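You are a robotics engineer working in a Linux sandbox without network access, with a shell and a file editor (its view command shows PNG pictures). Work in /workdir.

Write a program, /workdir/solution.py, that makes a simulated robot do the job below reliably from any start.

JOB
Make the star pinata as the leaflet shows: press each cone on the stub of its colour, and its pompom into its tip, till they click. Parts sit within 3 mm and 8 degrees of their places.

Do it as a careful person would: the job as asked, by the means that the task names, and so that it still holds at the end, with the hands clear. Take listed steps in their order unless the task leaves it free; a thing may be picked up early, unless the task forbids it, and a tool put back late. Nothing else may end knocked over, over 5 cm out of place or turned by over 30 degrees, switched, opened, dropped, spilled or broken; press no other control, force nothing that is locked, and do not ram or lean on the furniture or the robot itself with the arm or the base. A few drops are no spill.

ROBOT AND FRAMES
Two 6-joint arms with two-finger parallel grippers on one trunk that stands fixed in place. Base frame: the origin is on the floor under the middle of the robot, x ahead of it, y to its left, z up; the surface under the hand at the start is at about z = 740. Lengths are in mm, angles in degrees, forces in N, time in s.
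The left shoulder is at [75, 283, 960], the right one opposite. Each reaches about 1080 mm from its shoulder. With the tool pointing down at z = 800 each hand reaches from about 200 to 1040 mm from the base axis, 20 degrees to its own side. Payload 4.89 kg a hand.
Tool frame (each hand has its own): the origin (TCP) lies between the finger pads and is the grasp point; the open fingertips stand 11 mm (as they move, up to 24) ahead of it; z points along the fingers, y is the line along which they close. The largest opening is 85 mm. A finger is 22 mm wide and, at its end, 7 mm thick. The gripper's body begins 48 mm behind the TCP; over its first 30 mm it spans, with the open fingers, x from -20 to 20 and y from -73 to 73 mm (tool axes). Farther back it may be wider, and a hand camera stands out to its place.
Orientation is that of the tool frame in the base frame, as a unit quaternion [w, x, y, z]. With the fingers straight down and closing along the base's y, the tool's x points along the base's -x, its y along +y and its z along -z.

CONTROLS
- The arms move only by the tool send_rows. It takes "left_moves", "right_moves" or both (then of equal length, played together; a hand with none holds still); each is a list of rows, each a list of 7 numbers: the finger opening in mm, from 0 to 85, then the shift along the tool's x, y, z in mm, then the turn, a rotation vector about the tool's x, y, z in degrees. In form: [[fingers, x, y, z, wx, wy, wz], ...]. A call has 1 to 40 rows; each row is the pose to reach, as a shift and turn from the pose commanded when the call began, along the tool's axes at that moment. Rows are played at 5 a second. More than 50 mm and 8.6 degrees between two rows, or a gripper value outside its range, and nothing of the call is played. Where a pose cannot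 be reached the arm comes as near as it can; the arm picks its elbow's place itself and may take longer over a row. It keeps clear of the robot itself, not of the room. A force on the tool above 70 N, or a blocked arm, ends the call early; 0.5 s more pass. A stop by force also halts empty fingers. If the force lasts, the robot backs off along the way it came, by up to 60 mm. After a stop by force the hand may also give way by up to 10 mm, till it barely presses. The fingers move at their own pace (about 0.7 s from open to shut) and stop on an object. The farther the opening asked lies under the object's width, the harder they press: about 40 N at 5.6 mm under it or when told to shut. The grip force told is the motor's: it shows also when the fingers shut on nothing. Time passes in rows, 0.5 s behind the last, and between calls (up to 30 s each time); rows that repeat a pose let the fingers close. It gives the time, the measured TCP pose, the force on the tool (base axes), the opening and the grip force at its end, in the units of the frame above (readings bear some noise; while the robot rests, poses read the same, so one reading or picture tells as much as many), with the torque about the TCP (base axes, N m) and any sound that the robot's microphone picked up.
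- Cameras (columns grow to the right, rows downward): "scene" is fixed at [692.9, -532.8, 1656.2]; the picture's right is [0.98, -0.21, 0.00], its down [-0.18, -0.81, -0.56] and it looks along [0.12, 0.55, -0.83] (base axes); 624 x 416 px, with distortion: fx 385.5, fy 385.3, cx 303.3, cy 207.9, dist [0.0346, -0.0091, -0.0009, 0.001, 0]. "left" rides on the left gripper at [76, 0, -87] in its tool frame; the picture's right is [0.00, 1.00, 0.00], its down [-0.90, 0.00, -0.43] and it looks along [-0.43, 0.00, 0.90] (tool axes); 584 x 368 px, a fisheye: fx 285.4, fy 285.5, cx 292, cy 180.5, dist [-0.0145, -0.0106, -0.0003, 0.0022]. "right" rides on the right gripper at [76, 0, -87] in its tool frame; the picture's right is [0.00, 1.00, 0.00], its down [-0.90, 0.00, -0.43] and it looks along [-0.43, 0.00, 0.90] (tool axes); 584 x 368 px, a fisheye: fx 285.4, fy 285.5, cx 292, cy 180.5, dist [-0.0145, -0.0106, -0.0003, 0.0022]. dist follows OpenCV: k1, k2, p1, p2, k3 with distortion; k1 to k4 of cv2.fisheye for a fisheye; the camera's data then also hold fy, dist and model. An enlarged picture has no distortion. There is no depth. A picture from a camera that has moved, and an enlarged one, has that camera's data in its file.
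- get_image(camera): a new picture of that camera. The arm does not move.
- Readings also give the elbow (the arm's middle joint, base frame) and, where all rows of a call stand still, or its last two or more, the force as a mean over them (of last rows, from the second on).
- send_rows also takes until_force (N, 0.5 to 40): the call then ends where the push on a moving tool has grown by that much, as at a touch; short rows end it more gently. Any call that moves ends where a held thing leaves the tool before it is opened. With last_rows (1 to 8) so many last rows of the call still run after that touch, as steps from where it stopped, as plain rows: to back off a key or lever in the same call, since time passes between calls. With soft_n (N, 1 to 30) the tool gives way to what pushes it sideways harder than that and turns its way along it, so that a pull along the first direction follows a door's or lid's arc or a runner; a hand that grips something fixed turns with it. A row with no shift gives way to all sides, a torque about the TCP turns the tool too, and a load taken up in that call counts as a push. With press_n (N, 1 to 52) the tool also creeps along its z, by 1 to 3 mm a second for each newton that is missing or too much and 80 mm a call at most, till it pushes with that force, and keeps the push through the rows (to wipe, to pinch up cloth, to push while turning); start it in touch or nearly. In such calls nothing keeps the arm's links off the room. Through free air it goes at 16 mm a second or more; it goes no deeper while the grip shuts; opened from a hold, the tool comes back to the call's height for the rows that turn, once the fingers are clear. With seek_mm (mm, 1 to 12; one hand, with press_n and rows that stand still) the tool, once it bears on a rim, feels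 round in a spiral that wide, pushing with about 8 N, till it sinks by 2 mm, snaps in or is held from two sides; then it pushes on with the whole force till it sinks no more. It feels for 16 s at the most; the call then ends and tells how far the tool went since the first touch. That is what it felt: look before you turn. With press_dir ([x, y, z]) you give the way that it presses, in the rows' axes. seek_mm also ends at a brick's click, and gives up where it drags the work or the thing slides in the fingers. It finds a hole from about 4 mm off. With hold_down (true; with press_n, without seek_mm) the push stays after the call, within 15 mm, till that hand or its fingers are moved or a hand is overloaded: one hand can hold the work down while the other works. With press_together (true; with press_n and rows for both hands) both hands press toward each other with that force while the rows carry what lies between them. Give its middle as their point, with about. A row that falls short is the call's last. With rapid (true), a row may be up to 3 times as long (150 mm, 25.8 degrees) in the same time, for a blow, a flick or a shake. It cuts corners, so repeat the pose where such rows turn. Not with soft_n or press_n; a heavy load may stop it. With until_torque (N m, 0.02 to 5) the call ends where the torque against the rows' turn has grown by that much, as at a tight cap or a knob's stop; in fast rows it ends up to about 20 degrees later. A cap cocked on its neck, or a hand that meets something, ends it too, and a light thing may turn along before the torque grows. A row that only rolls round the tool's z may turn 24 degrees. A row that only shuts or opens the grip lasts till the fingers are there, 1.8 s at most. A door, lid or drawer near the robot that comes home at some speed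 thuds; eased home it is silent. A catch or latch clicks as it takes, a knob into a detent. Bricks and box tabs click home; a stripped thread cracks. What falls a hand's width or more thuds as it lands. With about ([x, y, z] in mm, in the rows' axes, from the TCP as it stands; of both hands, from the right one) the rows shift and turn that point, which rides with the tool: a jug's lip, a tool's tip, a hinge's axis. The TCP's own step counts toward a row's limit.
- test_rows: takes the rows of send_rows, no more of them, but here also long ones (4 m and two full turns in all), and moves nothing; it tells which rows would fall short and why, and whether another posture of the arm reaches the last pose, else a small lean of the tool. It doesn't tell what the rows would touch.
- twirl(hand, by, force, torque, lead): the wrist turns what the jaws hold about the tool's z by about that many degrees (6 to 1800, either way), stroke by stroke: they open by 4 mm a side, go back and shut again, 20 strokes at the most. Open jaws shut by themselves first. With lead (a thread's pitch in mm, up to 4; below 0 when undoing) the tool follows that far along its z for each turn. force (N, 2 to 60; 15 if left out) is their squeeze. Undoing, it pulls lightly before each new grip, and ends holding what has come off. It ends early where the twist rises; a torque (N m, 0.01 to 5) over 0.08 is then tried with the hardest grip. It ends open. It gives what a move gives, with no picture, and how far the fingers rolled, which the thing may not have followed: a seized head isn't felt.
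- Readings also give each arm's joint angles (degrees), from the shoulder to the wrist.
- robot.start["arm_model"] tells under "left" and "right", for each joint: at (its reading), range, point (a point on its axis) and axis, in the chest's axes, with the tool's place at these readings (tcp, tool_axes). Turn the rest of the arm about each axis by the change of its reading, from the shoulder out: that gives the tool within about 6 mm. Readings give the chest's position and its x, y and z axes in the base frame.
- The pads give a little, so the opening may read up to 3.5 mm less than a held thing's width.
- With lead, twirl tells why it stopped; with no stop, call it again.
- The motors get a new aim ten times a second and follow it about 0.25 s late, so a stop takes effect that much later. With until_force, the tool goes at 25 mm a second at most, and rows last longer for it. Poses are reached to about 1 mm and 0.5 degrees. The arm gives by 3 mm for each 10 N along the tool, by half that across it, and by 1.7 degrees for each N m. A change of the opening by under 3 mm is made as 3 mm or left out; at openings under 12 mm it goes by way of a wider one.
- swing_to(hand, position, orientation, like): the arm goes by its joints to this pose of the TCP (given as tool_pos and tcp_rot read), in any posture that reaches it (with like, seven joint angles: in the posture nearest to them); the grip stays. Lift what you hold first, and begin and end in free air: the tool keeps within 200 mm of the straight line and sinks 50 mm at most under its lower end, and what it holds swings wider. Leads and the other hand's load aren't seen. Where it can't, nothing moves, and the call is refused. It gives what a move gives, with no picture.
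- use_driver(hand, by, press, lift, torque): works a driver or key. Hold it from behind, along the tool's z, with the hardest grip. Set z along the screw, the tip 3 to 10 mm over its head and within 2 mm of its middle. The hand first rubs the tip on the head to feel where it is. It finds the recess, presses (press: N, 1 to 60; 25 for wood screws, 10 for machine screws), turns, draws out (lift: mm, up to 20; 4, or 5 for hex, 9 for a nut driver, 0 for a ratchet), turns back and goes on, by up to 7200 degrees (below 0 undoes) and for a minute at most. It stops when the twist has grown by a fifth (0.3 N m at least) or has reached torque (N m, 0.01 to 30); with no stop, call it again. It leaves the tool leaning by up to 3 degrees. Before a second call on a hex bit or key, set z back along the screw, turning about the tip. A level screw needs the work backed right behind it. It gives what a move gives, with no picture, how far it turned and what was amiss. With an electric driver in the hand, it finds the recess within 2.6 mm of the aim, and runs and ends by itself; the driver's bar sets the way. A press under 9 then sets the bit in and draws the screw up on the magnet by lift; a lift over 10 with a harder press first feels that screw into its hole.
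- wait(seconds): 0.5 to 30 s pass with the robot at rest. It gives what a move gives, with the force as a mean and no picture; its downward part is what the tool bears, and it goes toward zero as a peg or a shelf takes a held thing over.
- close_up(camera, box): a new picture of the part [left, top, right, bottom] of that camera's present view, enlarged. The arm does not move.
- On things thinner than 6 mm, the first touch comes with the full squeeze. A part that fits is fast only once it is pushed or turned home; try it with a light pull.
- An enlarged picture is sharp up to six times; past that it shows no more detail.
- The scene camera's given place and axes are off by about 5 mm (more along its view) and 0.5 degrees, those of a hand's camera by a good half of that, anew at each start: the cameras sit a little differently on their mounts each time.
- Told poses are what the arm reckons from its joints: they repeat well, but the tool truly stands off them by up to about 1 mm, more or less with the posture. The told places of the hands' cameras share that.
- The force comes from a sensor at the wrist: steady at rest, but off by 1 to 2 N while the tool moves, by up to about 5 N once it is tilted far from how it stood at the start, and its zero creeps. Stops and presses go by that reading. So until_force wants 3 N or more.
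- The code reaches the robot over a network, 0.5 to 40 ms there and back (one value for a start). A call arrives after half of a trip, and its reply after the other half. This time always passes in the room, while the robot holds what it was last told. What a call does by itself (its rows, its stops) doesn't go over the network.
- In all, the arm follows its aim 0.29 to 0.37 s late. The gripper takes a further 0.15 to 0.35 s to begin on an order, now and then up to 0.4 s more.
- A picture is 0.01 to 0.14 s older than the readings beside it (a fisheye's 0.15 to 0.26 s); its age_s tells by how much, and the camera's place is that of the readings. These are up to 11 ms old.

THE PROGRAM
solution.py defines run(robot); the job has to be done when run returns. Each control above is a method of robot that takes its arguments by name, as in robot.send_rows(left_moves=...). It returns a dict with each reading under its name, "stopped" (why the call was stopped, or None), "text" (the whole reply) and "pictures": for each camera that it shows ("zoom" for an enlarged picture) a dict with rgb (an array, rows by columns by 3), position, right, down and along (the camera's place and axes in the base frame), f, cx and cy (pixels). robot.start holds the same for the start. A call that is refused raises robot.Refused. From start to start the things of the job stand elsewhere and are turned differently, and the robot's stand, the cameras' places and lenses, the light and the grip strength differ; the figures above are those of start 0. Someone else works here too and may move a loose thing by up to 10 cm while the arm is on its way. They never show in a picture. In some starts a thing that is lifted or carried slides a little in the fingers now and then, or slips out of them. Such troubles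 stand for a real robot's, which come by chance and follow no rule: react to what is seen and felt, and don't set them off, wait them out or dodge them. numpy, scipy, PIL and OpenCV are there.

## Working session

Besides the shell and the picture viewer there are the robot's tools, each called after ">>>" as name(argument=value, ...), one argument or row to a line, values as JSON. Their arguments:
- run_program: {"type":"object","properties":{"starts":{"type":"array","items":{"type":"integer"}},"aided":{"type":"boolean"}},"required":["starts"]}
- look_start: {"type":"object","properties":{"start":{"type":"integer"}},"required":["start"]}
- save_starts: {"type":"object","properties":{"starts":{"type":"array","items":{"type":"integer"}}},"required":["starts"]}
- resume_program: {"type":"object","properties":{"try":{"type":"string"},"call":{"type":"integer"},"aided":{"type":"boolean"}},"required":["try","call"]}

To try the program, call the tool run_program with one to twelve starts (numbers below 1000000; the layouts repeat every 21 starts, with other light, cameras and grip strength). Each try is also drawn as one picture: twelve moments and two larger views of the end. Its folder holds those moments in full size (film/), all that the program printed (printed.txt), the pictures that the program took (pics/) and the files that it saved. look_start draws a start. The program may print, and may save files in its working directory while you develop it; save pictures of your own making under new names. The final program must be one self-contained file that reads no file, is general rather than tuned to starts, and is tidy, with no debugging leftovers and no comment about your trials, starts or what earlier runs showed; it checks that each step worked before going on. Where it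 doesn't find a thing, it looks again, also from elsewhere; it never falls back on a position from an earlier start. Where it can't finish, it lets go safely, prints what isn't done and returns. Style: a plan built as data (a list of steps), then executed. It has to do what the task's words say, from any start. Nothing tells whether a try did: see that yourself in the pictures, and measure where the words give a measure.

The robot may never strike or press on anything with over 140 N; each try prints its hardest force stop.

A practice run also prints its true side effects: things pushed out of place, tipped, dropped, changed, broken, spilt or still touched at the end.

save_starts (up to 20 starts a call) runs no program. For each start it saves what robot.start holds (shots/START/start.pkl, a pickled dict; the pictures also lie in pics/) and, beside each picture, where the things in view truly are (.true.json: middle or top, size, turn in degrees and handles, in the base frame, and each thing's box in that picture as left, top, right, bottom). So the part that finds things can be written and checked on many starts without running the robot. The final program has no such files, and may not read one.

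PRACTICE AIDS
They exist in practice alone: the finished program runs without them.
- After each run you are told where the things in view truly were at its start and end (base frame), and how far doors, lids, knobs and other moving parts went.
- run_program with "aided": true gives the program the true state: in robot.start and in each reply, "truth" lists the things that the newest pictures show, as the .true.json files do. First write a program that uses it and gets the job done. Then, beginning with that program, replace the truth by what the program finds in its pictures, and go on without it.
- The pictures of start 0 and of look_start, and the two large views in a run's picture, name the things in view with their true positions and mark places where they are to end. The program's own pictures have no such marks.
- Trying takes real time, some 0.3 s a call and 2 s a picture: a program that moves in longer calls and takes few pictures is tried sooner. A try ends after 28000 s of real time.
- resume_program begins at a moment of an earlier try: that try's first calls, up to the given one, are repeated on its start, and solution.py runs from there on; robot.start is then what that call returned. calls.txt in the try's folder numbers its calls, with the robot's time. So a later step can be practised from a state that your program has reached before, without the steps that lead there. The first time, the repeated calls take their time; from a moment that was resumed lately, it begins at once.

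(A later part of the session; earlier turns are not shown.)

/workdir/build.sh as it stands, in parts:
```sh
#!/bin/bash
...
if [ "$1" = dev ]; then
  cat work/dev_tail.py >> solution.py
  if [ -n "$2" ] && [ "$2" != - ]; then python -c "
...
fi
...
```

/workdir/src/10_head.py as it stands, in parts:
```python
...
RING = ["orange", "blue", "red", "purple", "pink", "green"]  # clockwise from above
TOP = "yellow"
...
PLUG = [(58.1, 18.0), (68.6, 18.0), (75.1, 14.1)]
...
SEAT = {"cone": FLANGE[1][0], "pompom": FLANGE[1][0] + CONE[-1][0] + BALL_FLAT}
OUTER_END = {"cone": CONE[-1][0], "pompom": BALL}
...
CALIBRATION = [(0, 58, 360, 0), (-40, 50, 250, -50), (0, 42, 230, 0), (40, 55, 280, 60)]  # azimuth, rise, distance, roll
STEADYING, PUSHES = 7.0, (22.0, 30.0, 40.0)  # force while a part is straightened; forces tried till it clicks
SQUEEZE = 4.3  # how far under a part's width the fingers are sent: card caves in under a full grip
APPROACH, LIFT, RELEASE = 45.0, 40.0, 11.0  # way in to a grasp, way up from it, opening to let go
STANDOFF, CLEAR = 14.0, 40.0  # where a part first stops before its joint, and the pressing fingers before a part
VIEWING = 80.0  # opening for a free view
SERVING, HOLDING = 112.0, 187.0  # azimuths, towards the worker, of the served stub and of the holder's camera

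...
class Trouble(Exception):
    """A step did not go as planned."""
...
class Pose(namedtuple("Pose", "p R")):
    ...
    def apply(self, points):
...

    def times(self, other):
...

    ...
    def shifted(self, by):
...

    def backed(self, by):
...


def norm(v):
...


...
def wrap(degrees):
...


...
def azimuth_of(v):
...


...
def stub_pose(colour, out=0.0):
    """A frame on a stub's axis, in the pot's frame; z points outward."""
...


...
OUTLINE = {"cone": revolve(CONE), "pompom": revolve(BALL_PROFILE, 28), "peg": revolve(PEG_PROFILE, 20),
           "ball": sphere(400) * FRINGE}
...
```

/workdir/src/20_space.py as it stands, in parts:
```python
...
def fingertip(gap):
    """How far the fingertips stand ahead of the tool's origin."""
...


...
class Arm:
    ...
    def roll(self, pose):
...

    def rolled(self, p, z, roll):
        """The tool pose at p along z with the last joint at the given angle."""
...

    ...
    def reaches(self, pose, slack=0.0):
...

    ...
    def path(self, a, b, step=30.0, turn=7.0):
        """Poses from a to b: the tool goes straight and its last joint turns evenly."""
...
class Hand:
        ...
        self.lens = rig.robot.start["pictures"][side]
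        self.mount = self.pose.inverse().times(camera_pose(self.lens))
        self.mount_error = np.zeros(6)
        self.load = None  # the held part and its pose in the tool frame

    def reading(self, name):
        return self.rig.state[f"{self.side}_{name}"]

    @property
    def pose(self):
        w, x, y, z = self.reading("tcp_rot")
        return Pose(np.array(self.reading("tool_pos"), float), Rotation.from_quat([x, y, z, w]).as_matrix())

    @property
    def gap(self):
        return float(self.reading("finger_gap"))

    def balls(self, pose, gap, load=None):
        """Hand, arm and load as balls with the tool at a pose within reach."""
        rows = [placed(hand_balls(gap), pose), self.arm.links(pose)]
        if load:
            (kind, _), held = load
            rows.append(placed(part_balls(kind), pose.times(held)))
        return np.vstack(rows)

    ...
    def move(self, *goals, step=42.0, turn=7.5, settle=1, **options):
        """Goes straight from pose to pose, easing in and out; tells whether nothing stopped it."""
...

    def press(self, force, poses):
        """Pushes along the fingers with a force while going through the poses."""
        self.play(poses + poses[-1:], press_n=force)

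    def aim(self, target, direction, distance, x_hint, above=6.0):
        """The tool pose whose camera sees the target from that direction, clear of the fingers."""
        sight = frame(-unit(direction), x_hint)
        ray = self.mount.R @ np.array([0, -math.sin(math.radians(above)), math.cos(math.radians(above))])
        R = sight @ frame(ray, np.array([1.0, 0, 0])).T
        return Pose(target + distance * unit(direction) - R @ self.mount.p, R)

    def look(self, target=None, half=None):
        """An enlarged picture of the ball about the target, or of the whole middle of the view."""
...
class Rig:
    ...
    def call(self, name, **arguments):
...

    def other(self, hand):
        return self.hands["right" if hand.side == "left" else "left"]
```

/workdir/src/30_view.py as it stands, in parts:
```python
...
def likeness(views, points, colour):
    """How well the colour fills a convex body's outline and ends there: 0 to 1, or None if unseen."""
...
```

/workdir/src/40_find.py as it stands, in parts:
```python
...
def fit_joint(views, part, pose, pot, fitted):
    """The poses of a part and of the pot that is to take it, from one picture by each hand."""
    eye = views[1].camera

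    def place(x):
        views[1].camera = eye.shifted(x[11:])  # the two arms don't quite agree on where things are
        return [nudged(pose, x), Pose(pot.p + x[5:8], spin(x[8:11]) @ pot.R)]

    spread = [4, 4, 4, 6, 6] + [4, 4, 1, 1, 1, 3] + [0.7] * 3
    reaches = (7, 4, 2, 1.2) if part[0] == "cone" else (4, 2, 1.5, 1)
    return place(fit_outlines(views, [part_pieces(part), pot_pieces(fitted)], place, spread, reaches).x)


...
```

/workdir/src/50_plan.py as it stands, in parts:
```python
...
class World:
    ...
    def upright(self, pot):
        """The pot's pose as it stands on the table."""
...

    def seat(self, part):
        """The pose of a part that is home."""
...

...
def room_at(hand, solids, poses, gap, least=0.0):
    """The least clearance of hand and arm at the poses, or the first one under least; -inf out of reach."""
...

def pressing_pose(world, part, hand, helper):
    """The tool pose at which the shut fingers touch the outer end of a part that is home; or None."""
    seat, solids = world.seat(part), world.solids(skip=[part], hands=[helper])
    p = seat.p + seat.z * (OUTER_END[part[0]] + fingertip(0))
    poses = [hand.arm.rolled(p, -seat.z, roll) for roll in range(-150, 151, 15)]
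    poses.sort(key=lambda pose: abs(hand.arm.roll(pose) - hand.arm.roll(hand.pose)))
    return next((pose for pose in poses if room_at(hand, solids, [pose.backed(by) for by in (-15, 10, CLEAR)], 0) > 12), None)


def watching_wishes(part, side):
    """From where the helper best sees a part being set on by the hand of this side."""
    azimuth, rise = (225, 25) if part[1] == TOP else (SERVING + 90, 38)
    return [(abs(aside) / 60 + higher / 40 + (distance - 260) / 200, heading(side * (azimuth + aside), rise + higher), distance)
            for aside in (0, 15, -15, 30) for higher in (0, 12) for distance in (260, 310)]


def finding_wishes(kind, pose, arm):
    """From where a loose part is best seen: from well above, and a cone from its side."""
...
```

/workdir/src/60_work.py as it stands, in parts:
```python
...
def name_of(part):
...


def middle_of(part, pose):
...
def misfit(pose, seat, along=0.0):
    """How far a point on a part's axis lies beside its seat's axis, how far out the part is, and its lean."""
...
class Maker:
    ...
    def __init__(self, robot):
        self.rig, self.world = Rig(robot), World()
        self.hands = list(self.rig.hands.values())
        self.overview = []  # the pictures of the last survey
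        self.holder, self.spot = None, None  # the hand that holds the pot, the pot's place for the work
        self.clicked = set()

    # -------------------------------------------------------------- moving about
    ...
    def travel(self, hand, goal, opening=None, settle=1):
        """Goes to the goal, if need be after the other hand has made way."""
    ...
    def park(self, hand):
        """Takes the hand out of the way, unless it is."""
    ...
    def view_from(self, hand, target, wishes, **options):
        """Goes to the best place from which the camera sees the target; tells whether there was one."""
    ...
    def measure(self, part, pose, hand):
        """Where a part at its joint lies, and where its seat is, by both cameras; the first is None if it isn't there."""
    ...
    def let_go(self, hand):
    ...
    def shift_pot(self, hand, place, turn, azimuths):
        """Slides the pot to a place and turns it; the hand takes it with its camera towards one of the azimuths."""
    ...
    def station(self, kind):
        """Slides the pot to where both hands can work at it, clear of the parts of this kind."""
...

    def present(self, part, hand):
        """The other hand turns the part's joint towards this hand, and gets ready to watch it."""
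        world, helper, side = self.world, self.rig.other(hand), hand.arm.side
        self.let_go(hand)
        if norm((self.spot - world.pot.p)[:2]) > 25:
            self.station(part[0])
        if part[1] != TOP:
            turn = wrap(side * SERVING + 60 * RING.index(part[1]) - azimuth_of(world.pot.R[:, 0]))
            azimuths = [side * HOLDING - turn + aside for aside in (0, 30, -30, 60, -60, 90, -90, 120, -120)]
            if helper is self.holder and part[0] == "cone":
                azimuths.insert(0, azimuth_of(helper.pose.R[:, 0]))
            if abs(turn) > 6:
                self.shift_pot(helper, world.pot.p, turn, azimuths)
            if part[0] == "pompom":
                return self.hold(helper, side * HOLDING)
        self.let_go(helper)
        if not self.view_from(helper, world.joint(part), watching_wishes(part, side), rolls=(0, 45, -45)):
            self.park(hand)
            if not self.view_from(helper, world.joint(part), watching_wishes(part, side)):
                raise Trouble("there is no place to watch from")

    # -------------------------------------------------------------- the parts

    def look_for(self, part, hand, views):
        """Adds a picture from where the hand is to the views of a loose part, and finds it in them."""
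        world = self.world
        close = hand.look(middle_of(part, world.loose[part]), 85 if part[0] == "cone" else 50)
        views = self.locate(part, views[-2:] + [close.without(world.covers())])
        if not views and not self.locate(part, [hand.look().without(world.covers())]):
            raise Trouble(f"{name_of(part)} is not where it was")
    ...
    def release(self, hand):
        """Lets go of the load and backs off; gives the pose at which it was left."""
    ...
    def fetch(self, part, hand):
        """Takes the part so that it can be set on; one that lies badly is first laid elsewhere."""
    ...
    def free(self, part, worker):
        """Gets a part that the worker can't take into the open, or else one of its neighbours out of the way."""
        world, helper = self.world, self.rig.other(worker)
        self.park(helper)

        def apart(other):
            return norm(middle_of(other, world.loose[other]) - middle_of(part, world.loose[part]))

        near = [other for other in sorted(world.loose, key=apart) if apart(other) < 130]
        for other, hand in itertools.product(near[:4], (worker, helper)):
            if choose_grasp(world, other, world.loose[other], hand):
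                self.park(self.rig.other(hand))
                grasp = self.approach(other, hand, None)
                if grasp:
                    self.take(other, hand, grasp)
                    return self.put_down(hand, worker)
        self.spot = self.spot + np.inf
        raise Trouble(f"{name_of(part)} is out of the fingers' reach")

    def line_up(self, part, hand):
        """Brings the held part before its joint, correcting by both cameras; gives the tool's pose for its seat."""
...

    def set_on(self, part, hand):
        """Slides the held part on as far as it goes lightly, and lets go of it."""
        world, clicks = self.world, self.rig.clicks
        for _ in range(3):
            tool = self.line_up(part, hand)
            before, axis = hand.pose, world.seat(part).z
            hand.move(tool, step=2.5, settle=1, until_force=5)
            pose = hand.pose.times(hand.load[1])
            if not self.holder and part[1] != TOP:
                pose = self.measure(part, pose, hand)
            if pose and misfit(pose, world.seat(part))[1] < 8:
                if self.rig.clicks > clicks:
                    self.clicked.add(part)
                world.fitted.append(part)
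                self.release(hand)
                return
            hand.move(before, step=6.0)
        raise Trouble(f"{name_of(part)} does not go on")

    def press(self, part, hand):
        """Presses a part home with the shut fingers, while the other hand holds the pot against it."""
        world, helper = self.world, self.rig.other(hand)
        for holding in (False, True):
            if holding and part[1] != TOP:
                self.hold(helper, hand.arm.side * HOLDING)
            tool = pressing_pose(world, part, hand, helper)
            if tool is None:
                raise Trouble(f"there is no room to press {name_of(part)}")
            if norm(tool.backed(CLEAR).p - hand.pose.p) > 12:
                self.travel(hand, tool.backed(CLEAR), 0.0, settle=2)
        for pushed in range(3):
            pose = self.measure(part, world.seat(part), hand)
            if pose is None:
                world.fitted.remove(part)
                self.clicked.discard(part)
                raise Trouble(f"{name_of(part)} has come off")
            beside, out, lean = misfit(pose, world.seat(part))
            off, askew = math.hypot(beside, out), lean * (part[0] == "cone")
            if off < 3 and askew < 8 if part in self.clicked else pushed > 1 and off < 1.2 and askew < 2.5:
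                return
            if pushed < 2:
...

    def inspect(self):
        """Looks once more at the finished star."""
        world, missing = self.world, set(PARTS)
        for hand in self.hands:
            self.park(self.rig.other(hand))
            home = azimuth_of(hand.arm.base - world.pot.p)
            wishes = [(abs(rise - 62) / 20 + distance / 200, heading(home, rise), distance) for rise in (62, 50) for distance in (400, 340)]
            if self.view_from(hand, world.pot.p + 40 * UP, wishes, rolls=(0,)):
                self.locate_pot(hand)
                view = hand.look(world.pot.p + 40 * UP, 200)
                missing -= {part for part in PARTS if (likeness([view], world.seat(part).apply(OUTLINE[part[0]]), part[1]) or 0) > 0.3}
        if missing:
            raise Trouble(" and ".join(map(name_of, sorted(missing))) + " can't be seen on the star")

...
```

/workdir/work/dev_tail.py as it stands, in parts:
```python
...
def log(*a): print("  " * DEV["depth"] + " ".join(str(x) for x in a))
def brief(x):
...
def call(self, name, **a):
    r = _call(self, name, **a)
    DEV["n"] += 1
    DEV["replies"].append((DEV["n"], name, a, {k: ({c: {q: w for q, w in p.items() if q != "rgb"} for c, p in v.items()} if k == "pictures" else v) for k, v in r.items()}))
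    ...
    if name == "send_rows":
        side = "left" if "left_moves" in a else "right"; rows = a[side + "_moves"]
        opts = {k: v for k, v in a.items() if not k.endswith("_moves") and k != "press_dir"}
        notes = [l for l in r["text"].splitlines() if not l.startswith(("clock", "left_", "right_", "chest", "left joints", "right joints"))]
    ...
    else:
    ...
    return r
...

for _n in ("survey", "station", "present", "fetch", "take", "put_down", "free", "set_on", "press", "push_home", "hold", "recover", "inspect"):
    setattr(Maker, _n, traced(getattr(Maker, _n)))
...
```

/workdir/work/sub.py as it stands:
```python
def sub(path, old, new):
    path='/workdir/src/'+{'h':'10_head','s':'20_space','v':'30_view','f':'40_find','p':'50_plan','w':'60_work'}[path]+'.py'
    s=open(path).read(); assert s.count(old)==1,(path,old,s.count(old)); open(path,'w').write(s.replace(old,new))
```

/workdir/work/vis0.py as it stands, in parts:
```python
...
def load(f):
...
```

```bash
cd /workdir; cp -r src work/src_v1; python - <<'EOF'
import sys,re; sys.path.insert(0,'work')
from sub import sub
s=open('src/60_work.py').read()
a=s.index('    def set_on(self'); b=s.index('    def inspect(self')
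s=s[:a]+'''    def set_on(self, part, hand):
        """Slides the held part on, presses it till it clicks, and only then lets go of it."""
        world = self.world
        for _ in range(3):
            self.watch(part, hand)
            tool = self.line_up(part, hand)
            before, clicks = hand.pose, self.rig.clicks
            hand.move(tool, step=2.5, until_force=5)
            pose = self.measure(part, hand.pose.times(hand.load[1]), hand)
            if self.rig.clicks == clicks and pose and misfit(pose, world.seat(part))[1] < 6:
                self.press(part, hand)
            if self.rig.clicks > clicks:
                world.fitted.append(part)
                self.release(hand)
                return
            hand.move(before, step=4.0)
        raise Trouble(f"{name_of(part)} does not click")

    def press(self, part, hand):
        """Pushes the held part in small steps till it clicks; the other hand pushes on the far side of the pot."""
        rig, helper = self.rig, self.rig.other(hand)
        axis = self.world.seat(part).z
        ways = {hand: -axis}
        if part[1] != TOP:
            tool = backing_pose(self.world, part, helper, hand)
            if tool is None:
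                raise Trouble("there is no room behind the pot")
            self.travel(helper, tool.backed(8), 0.0, settle=0)
            helper.move(tool.backed(-1), step=2.0, until_force=3)
            ways[helper] = tool.z
        clicks, rest, steps = rig.clicks, hand.force, 0
        while rig.clicks == clicks and steps < PUSH_STEPS and (hand.force - rest) @ axis < PUSH_LIMIT:
            rig.nudge(ways, PUSH_STEP)
            steps += 1
        rig.nudge(ways, -PUSH_STEP * (steps - 0.5))
        if helper in ways:
            helper.move(helper.pose.backed(CLEAR), step=20.0, settle=0)

    def check(self, part, hand):
        """Makes sure by eye that a part that has clicked sits at its place."""
        world, (kind, colour) = self.world, part
        for again in (False, True):
            middle = middle_of(part, world.seat(part))
            if again and not self.view_from(hand, middle, finding_wishes(kind, world.seat(part), hand.arm)):
                break
            view = hand.look(middle, 110 if kind == "cone" else 60)
            others = [each for each in world.fitted if each != part]
            pose, pot = fit_joint([view], part, world.seat(part), world.upright(world.pot), others)
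            beside, out, lean = misfit(pose, pot.times(stub_pose(colour, SEAT[kind])))
            seen = (likeness([view], pose.apply(OUTLINE[kind]), colour) or 0) > 0.55
            if seen and math.hypot(beside, out) < 3 and (kind == "pompom" or lean < 8):
                world.pot = world.upright(pot)
                return
        if not seen:
            world.fitted.remove(part)
        raise Trouble(f"{name_of(part)} is not seen at its place")

    def fit(self, kind, colour):
        """Puts one part on and presses it till it clicks."""
        world, part = self.world, (kind, colour)
        if part not in world.fitted + list(world.loose):
            raise Trouble(f"{name_of(part)} is not in sight")
        hand = self.hands[bool(world.loose.get(part, world.pot).p[1] < world.pot.p[1])]
        if part not in world.fitted:
            self.present(part, hand)
            self.fetch(part, hand)
            self.set_on(part, hand)
        self.check(part, hand)

'''+s[b:]
a=s.index('    def present(self'); b=s.index('    # -------------------------------------------------------------- the parts')
s=s[:a]+'''    def present(self, part, hand):
        """The other hand turns the part's joint towards this hand, and gets ready to watch it."""
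        world, helper, side = self.world, self.rig.other(hand), hand.arm.side
        self.let_go(hand)
        if self.spot is None or norm((self.spot - world.pot.p)[:2]) > 25:
            self.station(part[0])
        if part[1] != TOP:
            turn = wrap(side * SERVING + 60 * RING.index(part[1]) - azimuth_of(world.pot.R[:, 0]))
            azimuths = [180 - turn / 2 + aside for aside in (0, 30, -30, 60, -60, 90, -90)]
            if helper is self.holder:
                azimuths.insert(0, azimuth_of(helper.pose.R[:, 0]))
            if abs(turn) > 6:
                self.shift_pot(helper, world.pot.p, turn, azimuths)
        self.let_go(helper)
        self.watch(part, hand)

    def watch(self, part, hand):
        """Takes the other hand to where its camera sees the part's joint from the side, unless it is there."""
        helper, joint, wishes = self.rig.other(hand), self.world.joint(part), watching_wishes(part, hand.arm.side)
        if self.lookout and norm(self.lookout.p - helper.pose.p) + norm(joint - self.watched) < 12:
            return
        if not self.view_from(helper, joint, wishes, rolls=(0, 45, -45)):
            if not hand.load:
                self.park(hand)
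            if not self.view_from(helper, joint, wishes):
                raise Trouble("there is no place to watch from")
        self.lookout, self.watched = helper.pose, joint

'''+s[b:]
s=s.replace('''        self.clicked = set()
''','''        self.lookout, self.watched = None, None  # from where the helper last watched a joint, and that joint
''')
s=s.replace("self.spot = self.spot + np.inf","self.spot = None")
open('src/60_work.py','w').write(s)

s=open('src/20_space.py').read()
a=s.index('    def press(self'); b=s.index('    def aim(self')
s=s[:a]+s[b:]
s=s.replace('''    def balls(self, pose, gap''','''    @property
    def force(self):
        return np.array(self.reading("force"), float)

    def balls(self, pose, gap''')
s=s.replace('''    def other(self, hand):''','''    def nudge(self, ways, by):
        """Shifts the aims of the hands together, each along its own direction."""
        shares = np.linspace(0, by, math.ceil(abs(by) / 4) + 1)[1:]
        moves = {hand.side + "_moves": [[hand.opening, *map(float, share * way @ hand.pose.R), 0, 0, 0] for share in (*shares, by)]
                 for hand, way in ways.items()}
        self.call("send_rows", **moves)

    def other(self, hand):''')
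open('src/20_space.py','w').write(s)

s=open('src/50_plan.py').read()
a=s.index('def pressing_pose('); b=s.index('def watching_wishes(')
s=s[:a]+'''def backing_pose(world, part, helper, worker):
    """The tool pose at which the shut fingers touch the end of the spike opposite the part's; or None."""
    colour = RING[(RING.index(part[1]) + 3) % 6]
    length = max([PLUG[-1][0]] + [SEAT[kind] + OUTER_END[kind] for kind in SEAT if (kind, colour) in world.fitted])
    end, solids = world.pot.times(stub_pose(colour, length + fingertip(0))), world.solids(hands=[worker])
    poses = [helper.arm.rolled(end.p, -end.z, roll) for roll in range(-150, 151, 15)]
    poses.sort(key=lambda pose: abs(helper.arm.roll(pose) - helper.arm.roll(helper.pose)))
    return next((pose for pose in poses if helper.arm.reaches(pose.backed(-PUSH_STEP * PUSH_STEPS))
                 and room_at(helper, solids, [pose.backed(by) for by in (12, CLEAR)], 0) > 9), None)


'''+s[b:]
open('src/50_plan.py','w').write(s)
sub('h','''STEADYING, PUSHES = 7.0, (22.0, 30.0, 40.0)  # force while a part is straightened; forces tried till it clicks''','''PUSH_STEP, PUSH_STEPS, PUSH_LIMIT = 1.5, 10, 32.0  # a part is pressed in steps, up to this force in N''')
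sub('h','''and the pressing fingers before a part''','''and the helper's fingers behind the pot''')
sub('h','''SERVING, HOLDING = 112.0, 187.0  # azimuths, towards the worker, of the served stub and of the holder's camera''','''SERVING = 100.0  # azimuth, towards the worker, of the stub that is served''')
sub('f','''    eye = views[1].camera

    def place(x):
        views[1].camera = eye.shifted(x[11:])  # the two arms don't quite agree on where things are
''','''    eyes = [view.camera for view in views]

    def place(x):
        for view, eye in zip(views[1:], eyes[1:]):
            view.camera = eye.shifted(x[11:])  # the two arms don't quite agree on where things are
''')
sub('f','from one picture by each hand.','from a picture by one hand or by each.')
s=open('work/dev_tail.py').read()
s=s.replace('"press", "push_home", "hold"','"press", "check", "watch", "hold"')
s=s.replace('''        side = "left" if "left_moves" in a else "right"; rows = a[side + "_moves"]
''','''      for side in [q for q in ("left", "right") if q + "_moves" in a]:
        rows = a[side + "_moves"]
''')
s+='''

_fit_joint = fit_joint
def fit_joint(views, part, pose, pot, fitted):
    r = _fit_joint(views, part, pose, pot, fitted)
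    if len(views) == 1: log("= fit_joint", brief(misfit(r[0], r[1].times(stub_pose(part[1], SEAT[part[0]])))), "pot moved", r[1].p - pot.p)
    log("  like", brief([likeness([v], r[0].apply(OUTLINE[part[0]]), part[1]) for v in views]))
    return r
'''
open('work/dev_tail.py','w').write(s)
EOF
./build.sh; cat work/t10.py; cat work/fake.py
```

```text
1922 solution.py
exec(open('/workdir/work/fake.py').read())
def observer_wishes(side,top):
    return [(abs(d)/60+abs(r-r0)/40+abs(dist-260)/200,heading(side*(az+d),r),dist) for az,r0 in ([(225,25)] if top else [(SERVING+90,38)]) for d in (0,15,-15,30) for r in (r0,r0+12) for dist in (260,310)]
for n in map(int,sys.argv[1:]):
    rig=Rig(FakeRobot(n)); W=true_world(n); H=rig.hands
    for h in H.values(): put(h,rest_pose(h),60)
    print('== start',n,W.pot.p[:2],'leaflet',W.leaflet is not None)
    for step in PLAN:
        t0=time.time()
        if step[0]=='station':
            spot=choose_station(W,step[1],H.values()); print('  station',spot)
            W.pot=Pose(spot,W.pot.R)
        if step[0]!='fit': continue
        part=step[1:]; pose=W.loose[part]
        w=H['left'] if pose.p[1]>W.pot.p[1] else H['right']; h=rig.other(w); side=w.arm.side
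        put(w,rest_pose(w),57)
        if part[1]!=TOP: W.pot=pot_pose(*W.pot.p[:2],side*SERVING+60*RING.index(part[1]))
        if part[0]=='pompom' and part[1]!=TOP: put(h,pot_grip(W,side*HOLDING)[0],40)
        else: put(h,next(viewpoints(h,W.joint(part),observer_wishes(side,part[1]==TOP),W.solids(hands=[w]),rolls=(0,45,-45))),60)
        g=choose_grasp(W,part,pose,w,h)
        msg=''
        if g:
            L=load_pose(g.tool,pose); 
            msg='cost %.1f %s lean %.0f flip %+.1f tilt %.0f at %s open %.0f'%(g.cost,'direct' if g.direct else 'SHIFT',angle(-L.z,UP),L.z[0],angle(g.tool.z,-UP),L.p,g.opening)
            r=find_route(w,g.tool.backed(APPROACH),g.opening,W.solids(hands=[h])); msg+=' route %s'%(len(r) if r else None)
            put(w,g.tool.shifted(LIFT*UP),g.width); w.load=(part,L); del W.loose[part]
            if g.direct:
                c,tool=setting_pose(W,part,L,w,h,g.width+RELEASE); seat=W.seat(part)
                r=find_route(w,tool.shifted(seat.z*(OVERLAP[part[0]]+14)),g.width,W.solids(hands=[h]))
                msg+=' set %.1f turn %.0f route %s'%(c,azimuth_of(seat.R.T@tool.times(L).R[:,0]),len(r) if r else None)
            else:
                tool=next(landing_poses(W,w,w),None); msg+=' landing %s'%(None if tool is None else (tool.times(L).p,round(angle(tool.times(L).z,UP))),)
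            w.load=None
        else: del W.loose[part]; msg='NO GRASP'
        print('  ',part[0][:3],part[1][:3],pose.p.round(),round(angle(pose.z,UP)),msg,'%.1fs'%(time.time()-t0))
        W.fitted.append(part)
exec(open('/workdir/work/lib.py').read())
class FakeRobot:
    Refused=RuntimeError
    def __init__(s,n): s.start=pickle.load(open(f'/workdir/shots/{n}/start.pkl','rb'))
def put(hand,pose,gap=None):
    x,y,z,w=Rotation.from_matrix(pose.R).as_quat()
    hand.rig.state[hand.side+'_tool_pos']=pose.p; hand.rig.state[hand.side+'_tcp_rot']=[w,x,y,z]
    if gap is not None: hand.rig.state[hand.side+'_finger_gap']=gap
def true_world(n,seed=0):
    import os
    T=truth(n); W=World(); rng=np.random.default_rng(seed*100+n)
    t=T['papered pinata pot']; W.pot=pot_pose(*t['centre'][:2],t['yaw']+120)
    cache=f'/workdir/work/d/w{n}.pkl'
    if not os.path.exists(cache):
        vs=start_views(n); b={}
        for k in BOARDS:
            near=np.median([T[c+' '+k]['centre'] for c in COLOURS],axis=0); b[k]=tuple(find_board(vs,k,near))
        lf=find_leaflet(vs)
        pickle.dump((b,None if lf is None else (tuple(lf[0]),lf[1]),find_table(vs)),open(cache,'wb'))
    b,lf,W.table=pickle.load(open(cache,'rb'))
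    for k in BOARDS:
        t=T.get(k+' board'); W.boards[k]=Pose(np.array([*t['centre'][:2],740+BOARDS[k][1]]),spin([0,0,t['yaw']])) if t else Pose(*b[k])
    W.leaflet=None if lf is None or lf[0][0][0]<1100 else (Pose(*lf[0]),lf[1])
    for c in COLOURS:
        t=T[c+' cone']; a=heading(t['yaw']-90,90-t['tilt']); W.loose['cone',c]=Pose(np.array(t['centre'])-45.9*a,frame(a))
        t=T[c+' pompom']; S=Solids(-1e9); S.boxes=W.solids().boxes[1:2]
        best=None
        for k in range(200):
            a=heading(rng.uniform(0,360),90-t['tilt']); P=Pose(np.array(t['centre'])+7*a,frame(a))
            if t['tilt']: P.p[2]=753.5
            cl=S.clearance(placed(part_balls('pompom'),P))
            if t['tilt']>80: cl=-abs(S.distance((P.p-a*26)[None])[0]-2)
            if best is None or cl>best[0]: best=(cl,P)
            if cl>-0.3 or t['tilt']==0: break
        W.loose['pompom',c]=best[1]
    return W
```

```bash
cd /workdir; ls; wc -l src/*.py; cat build.sh; cat src/10_head.py
```

```text
build.sh
pics
runs
shots
solution.py
src
start0
work
  211 src/10_head.py
  331 src/20_space.py
  213 src/30_view.py
  304 src/40_find.py
  332 src/50_plan.py
  531 src/60_work.py
 1922 total
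#!/bin/bash
# build.sh            -> final solution.py
# build.sh dev [state.pkl|-] [steps python list] [attempts] -> with logging / resume
cd /workdir; cat src/*.py > solution.py
if [ "$1" = dev ]; then
  cat work/dev_tail.py >> solution.py
  if [ -n "$2" ] && [ "$2" != - ]; then python -c "
import sys,base64,zlib,pickle
b=open('$2','rb').read(); print('RESUME = %r'%base64.b64encode(zlib.compress(b))); print('resume at call',pickle.loads(b)['n'],file=sys.stderr)" >> solution.py; fi
  [ -n "$3" ] && [ "$3" != - ] && echo "STEPS = $3" >> solution.py
  [ -n "$4" ] && echo "ATTEMPTS = $4" >> solution.py
fi
python -m pyflakes solution.py 2>/dev/null; python -c "compile(open('/workdir/solution.py').read(),'s','exec')"; wc -l solution.py
"""Builds the star pinata.

The pot is turned so that one stub after the other faces the working hand. That hand
sets the part on loosely, guided by both hand cameras; then the other hand holds the pot
and the part is pressed till it clicks.  Lengths are in mm, angles in degrees.
"""
import copy
import itertools
import math
from collections import namedtuple

import cv2
import numpy as np
from scipy.optimize import least_squares
from scipy.spatial.transform import Rotation

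# The leaflet's steps, in its order.
PLAN = [
    ("survey",),
    ("calibrate",),
    ("station", "cone"),
    ("fit", "cone", "orange"),
    ("fit", "cone", "blue"),
    ("fit", "cone", "green"),
    ("fit", "cone", "red"),
    ("fit", "cone", "purple"),
    ("fit", "cone", "pink"),
    ("fit", "cone", "yellow"),
    ("station", "pompom"),
    ("fit", "pompom", "orange"),
    ("fit", "pompom", "blue"),
    ("fit", "pompom", "red"),
    ("fit", "pompom", "purple"),
    ("fit", "pompom", "pink"),
    ("fit", "pompom", "green"),
    ("fit", "pompom", "yellow"),
    ("inspect",),
]

# Hue, its tolerance and the least saturation of each colour.
COLOURS = {
    "orange": (21, 11, 0.64),
    "blue": (224, 17, 0.38),
    "red": (-1, 11, 0.54),
    "purple": (271, 21, 0.32),
    "pink": (-29, 16, 0.42),
    "green": (135, 28, 0.30),
    "yellow": (48, 12, 0.56),
}
RING = ["orange", "blue", "red", "purple", "pink", "green"]  # clockwise from above
TOP = "yellow"

# The kit. Profiles are (place along the axis, radius); a stub's count from the pot's middle.
TABLE = 740.0
POT_HEIGHT, POT_RADIUS, STUB_RISE = 90.0, 55.0, 25.2
FLANGE = [(50.6, 23.4), (58.1, 23.4)]
PLUG = [(58.1, 18.0), (68.6, 18.0), (75.1, 14.1)]
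CONE = [(0.0, 22.1), (15.0, 21.9), (91.8, 7.2)]
BALL, FRINGE, BALL_FLAT, PEG_END, PEG_RADIUS = 13.5, 15.0, 12.2, 27.2, 2.4
BOARDS = {"cone": (220.0, 9.0), "pompom": (190.0, 22.0)}  # side and thickness
LEAFLET = (420.0, 297.0, 30.0)  # width, height and lean
SEAT = {"cone": FLANGE[1][0], "pompom": FLANGE[1][0] + CONE[-1][0] + BALL_FLAT}
OUTER_END = {"cone": CONE[-1][0], "pompom": BALL}
OVERLAP = {"cone": PLUG[-1][0] - PLUG[0][0], "pompom": PEG_END - BALL_FLAT}

PARTS = [(kind, colour) for kind in ("cone", "pompom") for colour in COLOURS]

# The work.
ATTEMPTS = 5  # at each step
SURVEYS = [[(730, 130), (730, 400)], [(810, 250), (620, 280)], [(650, 0), (660, 580)]]  # places to look down from
CALIBRATION = [(0, 58, 360, 0), (-40, 50, 250, -50), (0, 42, 230, 0), (40, 55, 280, 60)]  # azimuth, rise, distance, roll
PUSH_STEP, PUSH_STEPS, PUSH_LIMIT = 1.5, 10, 32.0  # a part is pressed in steps, up to this force in N
SQUEEZE = 4.3  # how far under a part's width the fingers are sent: card caves in under a full grip
APPROACH, LIFT, RELEASE = 45.0, 40.0, 11.0  # way in to a grasp, way up from it, opening to let go
STANDOFF, CLEAR = 14.0, 40.0  # where a part first stops before its joint, and the helper's fingers behind the pot
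VIEWING = 80.0  # opening for a free view
SERVING = 100.0  # azimuth, towards the worker, of the stub that is served

UP = np.array([0.0, 0.0, 1.0])


class Trouble(Exception):
    """A step did not go as planned."""


# ------------------------------------------------------------------ geometry

class Pose(namedtuple("Pose", "p R")):
    """A place and three axes (the columns of R)."""

    @property
    def z(self):
        return self.R[:, 2]

    def apply(self, points):
        return np.asarray(points, float) @ self.R.T + self.p

    def times(self, other):
        return Pose(self.apply(other.p), self.R @ other.R)

    def inverse(self):
        return Pose(-self.p @ self.R, self.R.T)

    def shifted(self, by):
        return Pose(self.p + by, self.R)

    def backed(self, by):
        return self.shifted(-by * self.z)


def norm(v):
    return math.sqrt(np.dot(v, v))


def unit(v):
    return np.asarray(v, float) / max(norm(v), 1e-9)


def cross(a, b):
    return np.array([a[1] * b[2] - a[2] * b[1], a[2] * b[0] - a[0] * b[2], a[0] * b[1] - a[1] * b[0]])


def wrap(degrees):
    return (degrees + 180.0) % 360.0 - 180.0


def heading(azimuth, rise=0.0):
    a, e = math.radians(azimuth), math.radians(rise)
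    return np.array([math.cos(a) * math.cos(e), math.sin(a) * math.cos(e), math.sin(e)])


def azimuth_of(v):
    return math.degrees(math.atan2(v[1], v[0]))


def angle(a, b):
    return math.degrees(math.atan2(norm(cross(a, b)), float(np.dot(a, b))))


def spin(vector):
    """Rotation matrix of a rotation vector in degrees."""
    return cv2.Rodrigues(np.radians(np.asarray(vector, float)))[0]


def spin_of(R):
    return Rotation.from_matrix(R).as_rotvec(degrees=True)


def swing(a, b):
    """Rotation vector of the least turn that takes direction a to b."""
    return unit(cross(a, b)) * angle(a, b)


def frame(z, x=None):
    """Axes with the given z, and x as near to the given one as can be."""
    z = unit(z)
    if x is None or norm(cross(z, x)) < 1e-4:
        x = np.eye(3)[np.argmin(np.abs(z))]
    x = unit(x - z * np.dot(x, z))
    return np.column_stack([x, cross(z, x), z])


def revolve(profile, count=40):
    turn = np.linspace(0, 2 * np.pi, count, endpoint=False)
    return np.vstack([np.c_[r * np.cos(turn), r * np.sin(turn), np.full(count, s)] for s, r in profile])


def sphere(count):
    """Evenly spread unit vectors."""
    z, turn = np.linspace(-1, 1, 2 * count + 1)[1::2], np.arange(count) * math.pi * (3 - math.sqrt(5))
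    return np.c_[np.sqrt(1 - z * z) * np.cos(turn), np.sqrt(1 - z * z) * np.sin(turn), z]


def cone_radius(s):
    return float(np.interp(s, *zip(*CONE)))


def pot_pose(x, y, yaw, z=TABLE + POT_HEIGHT):
    """The pot stands upright; its x axis points to the first stub of the ring."""
    return Pose(np.array([x, y, z], float), spin([0, 0, yaw]))


def stub_pose(colour, out=0.0):
    """A frame on a stub's axis, in the pot's frame; z points outward."""
    axis = UP if colour == TOP else heading(-60 * RING.index(colour), STUB_RISE)
    return Pose(axis * out, frame(axis, UP))


BALL_PROFILE = [(FRINGE * math.sin(t), FRINGE * math.cos(t)) for t in np.linspace(-0.95, 1.3, 14)]
PEG_PROFILE = [(-PEG_END, 1.3), (4.0 - PEG_END, PEG_RADIUS), (-BALL_FLAT, PEG_RADIUS)]
DIRECTIONS = sphere(6000)
OUTLINE = {"cone": revolve(CONE), "pompom": revolve(BALL_PROFILE, 28), "peg": revolve(PEG_PROFILE, 20),
           "ball": sphere(400) * FRINGE}


def part_pieces(part):
    """Convex pieces (points, colour) of a part; a peg has no colour of its own."""
    kind, colour = part
    return [(OUTLINE[kind], colour)] + [(OUTLINE["peg"], None)] * (kind == "pompom")


def pot_pieces(fitted):
    """Convex coloured pieces (points, colour) of the pot with the parts that it bears."""
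    pieces = []
    for colour in COLOURS:
        pieces.append((stub_pose(colour).apply(revolve(FLANGE)), colour))
        if ("cone", colour) not in fitted:
            pieces.append((stub_pose(colour).apply(revolve(PLUG)), colour))
    for kind, colour in fitted:
        pieces.append((stub_pose(colour, SEAT[kind]).apply(OUTLINE[kind]), colour))
    return pieces
```

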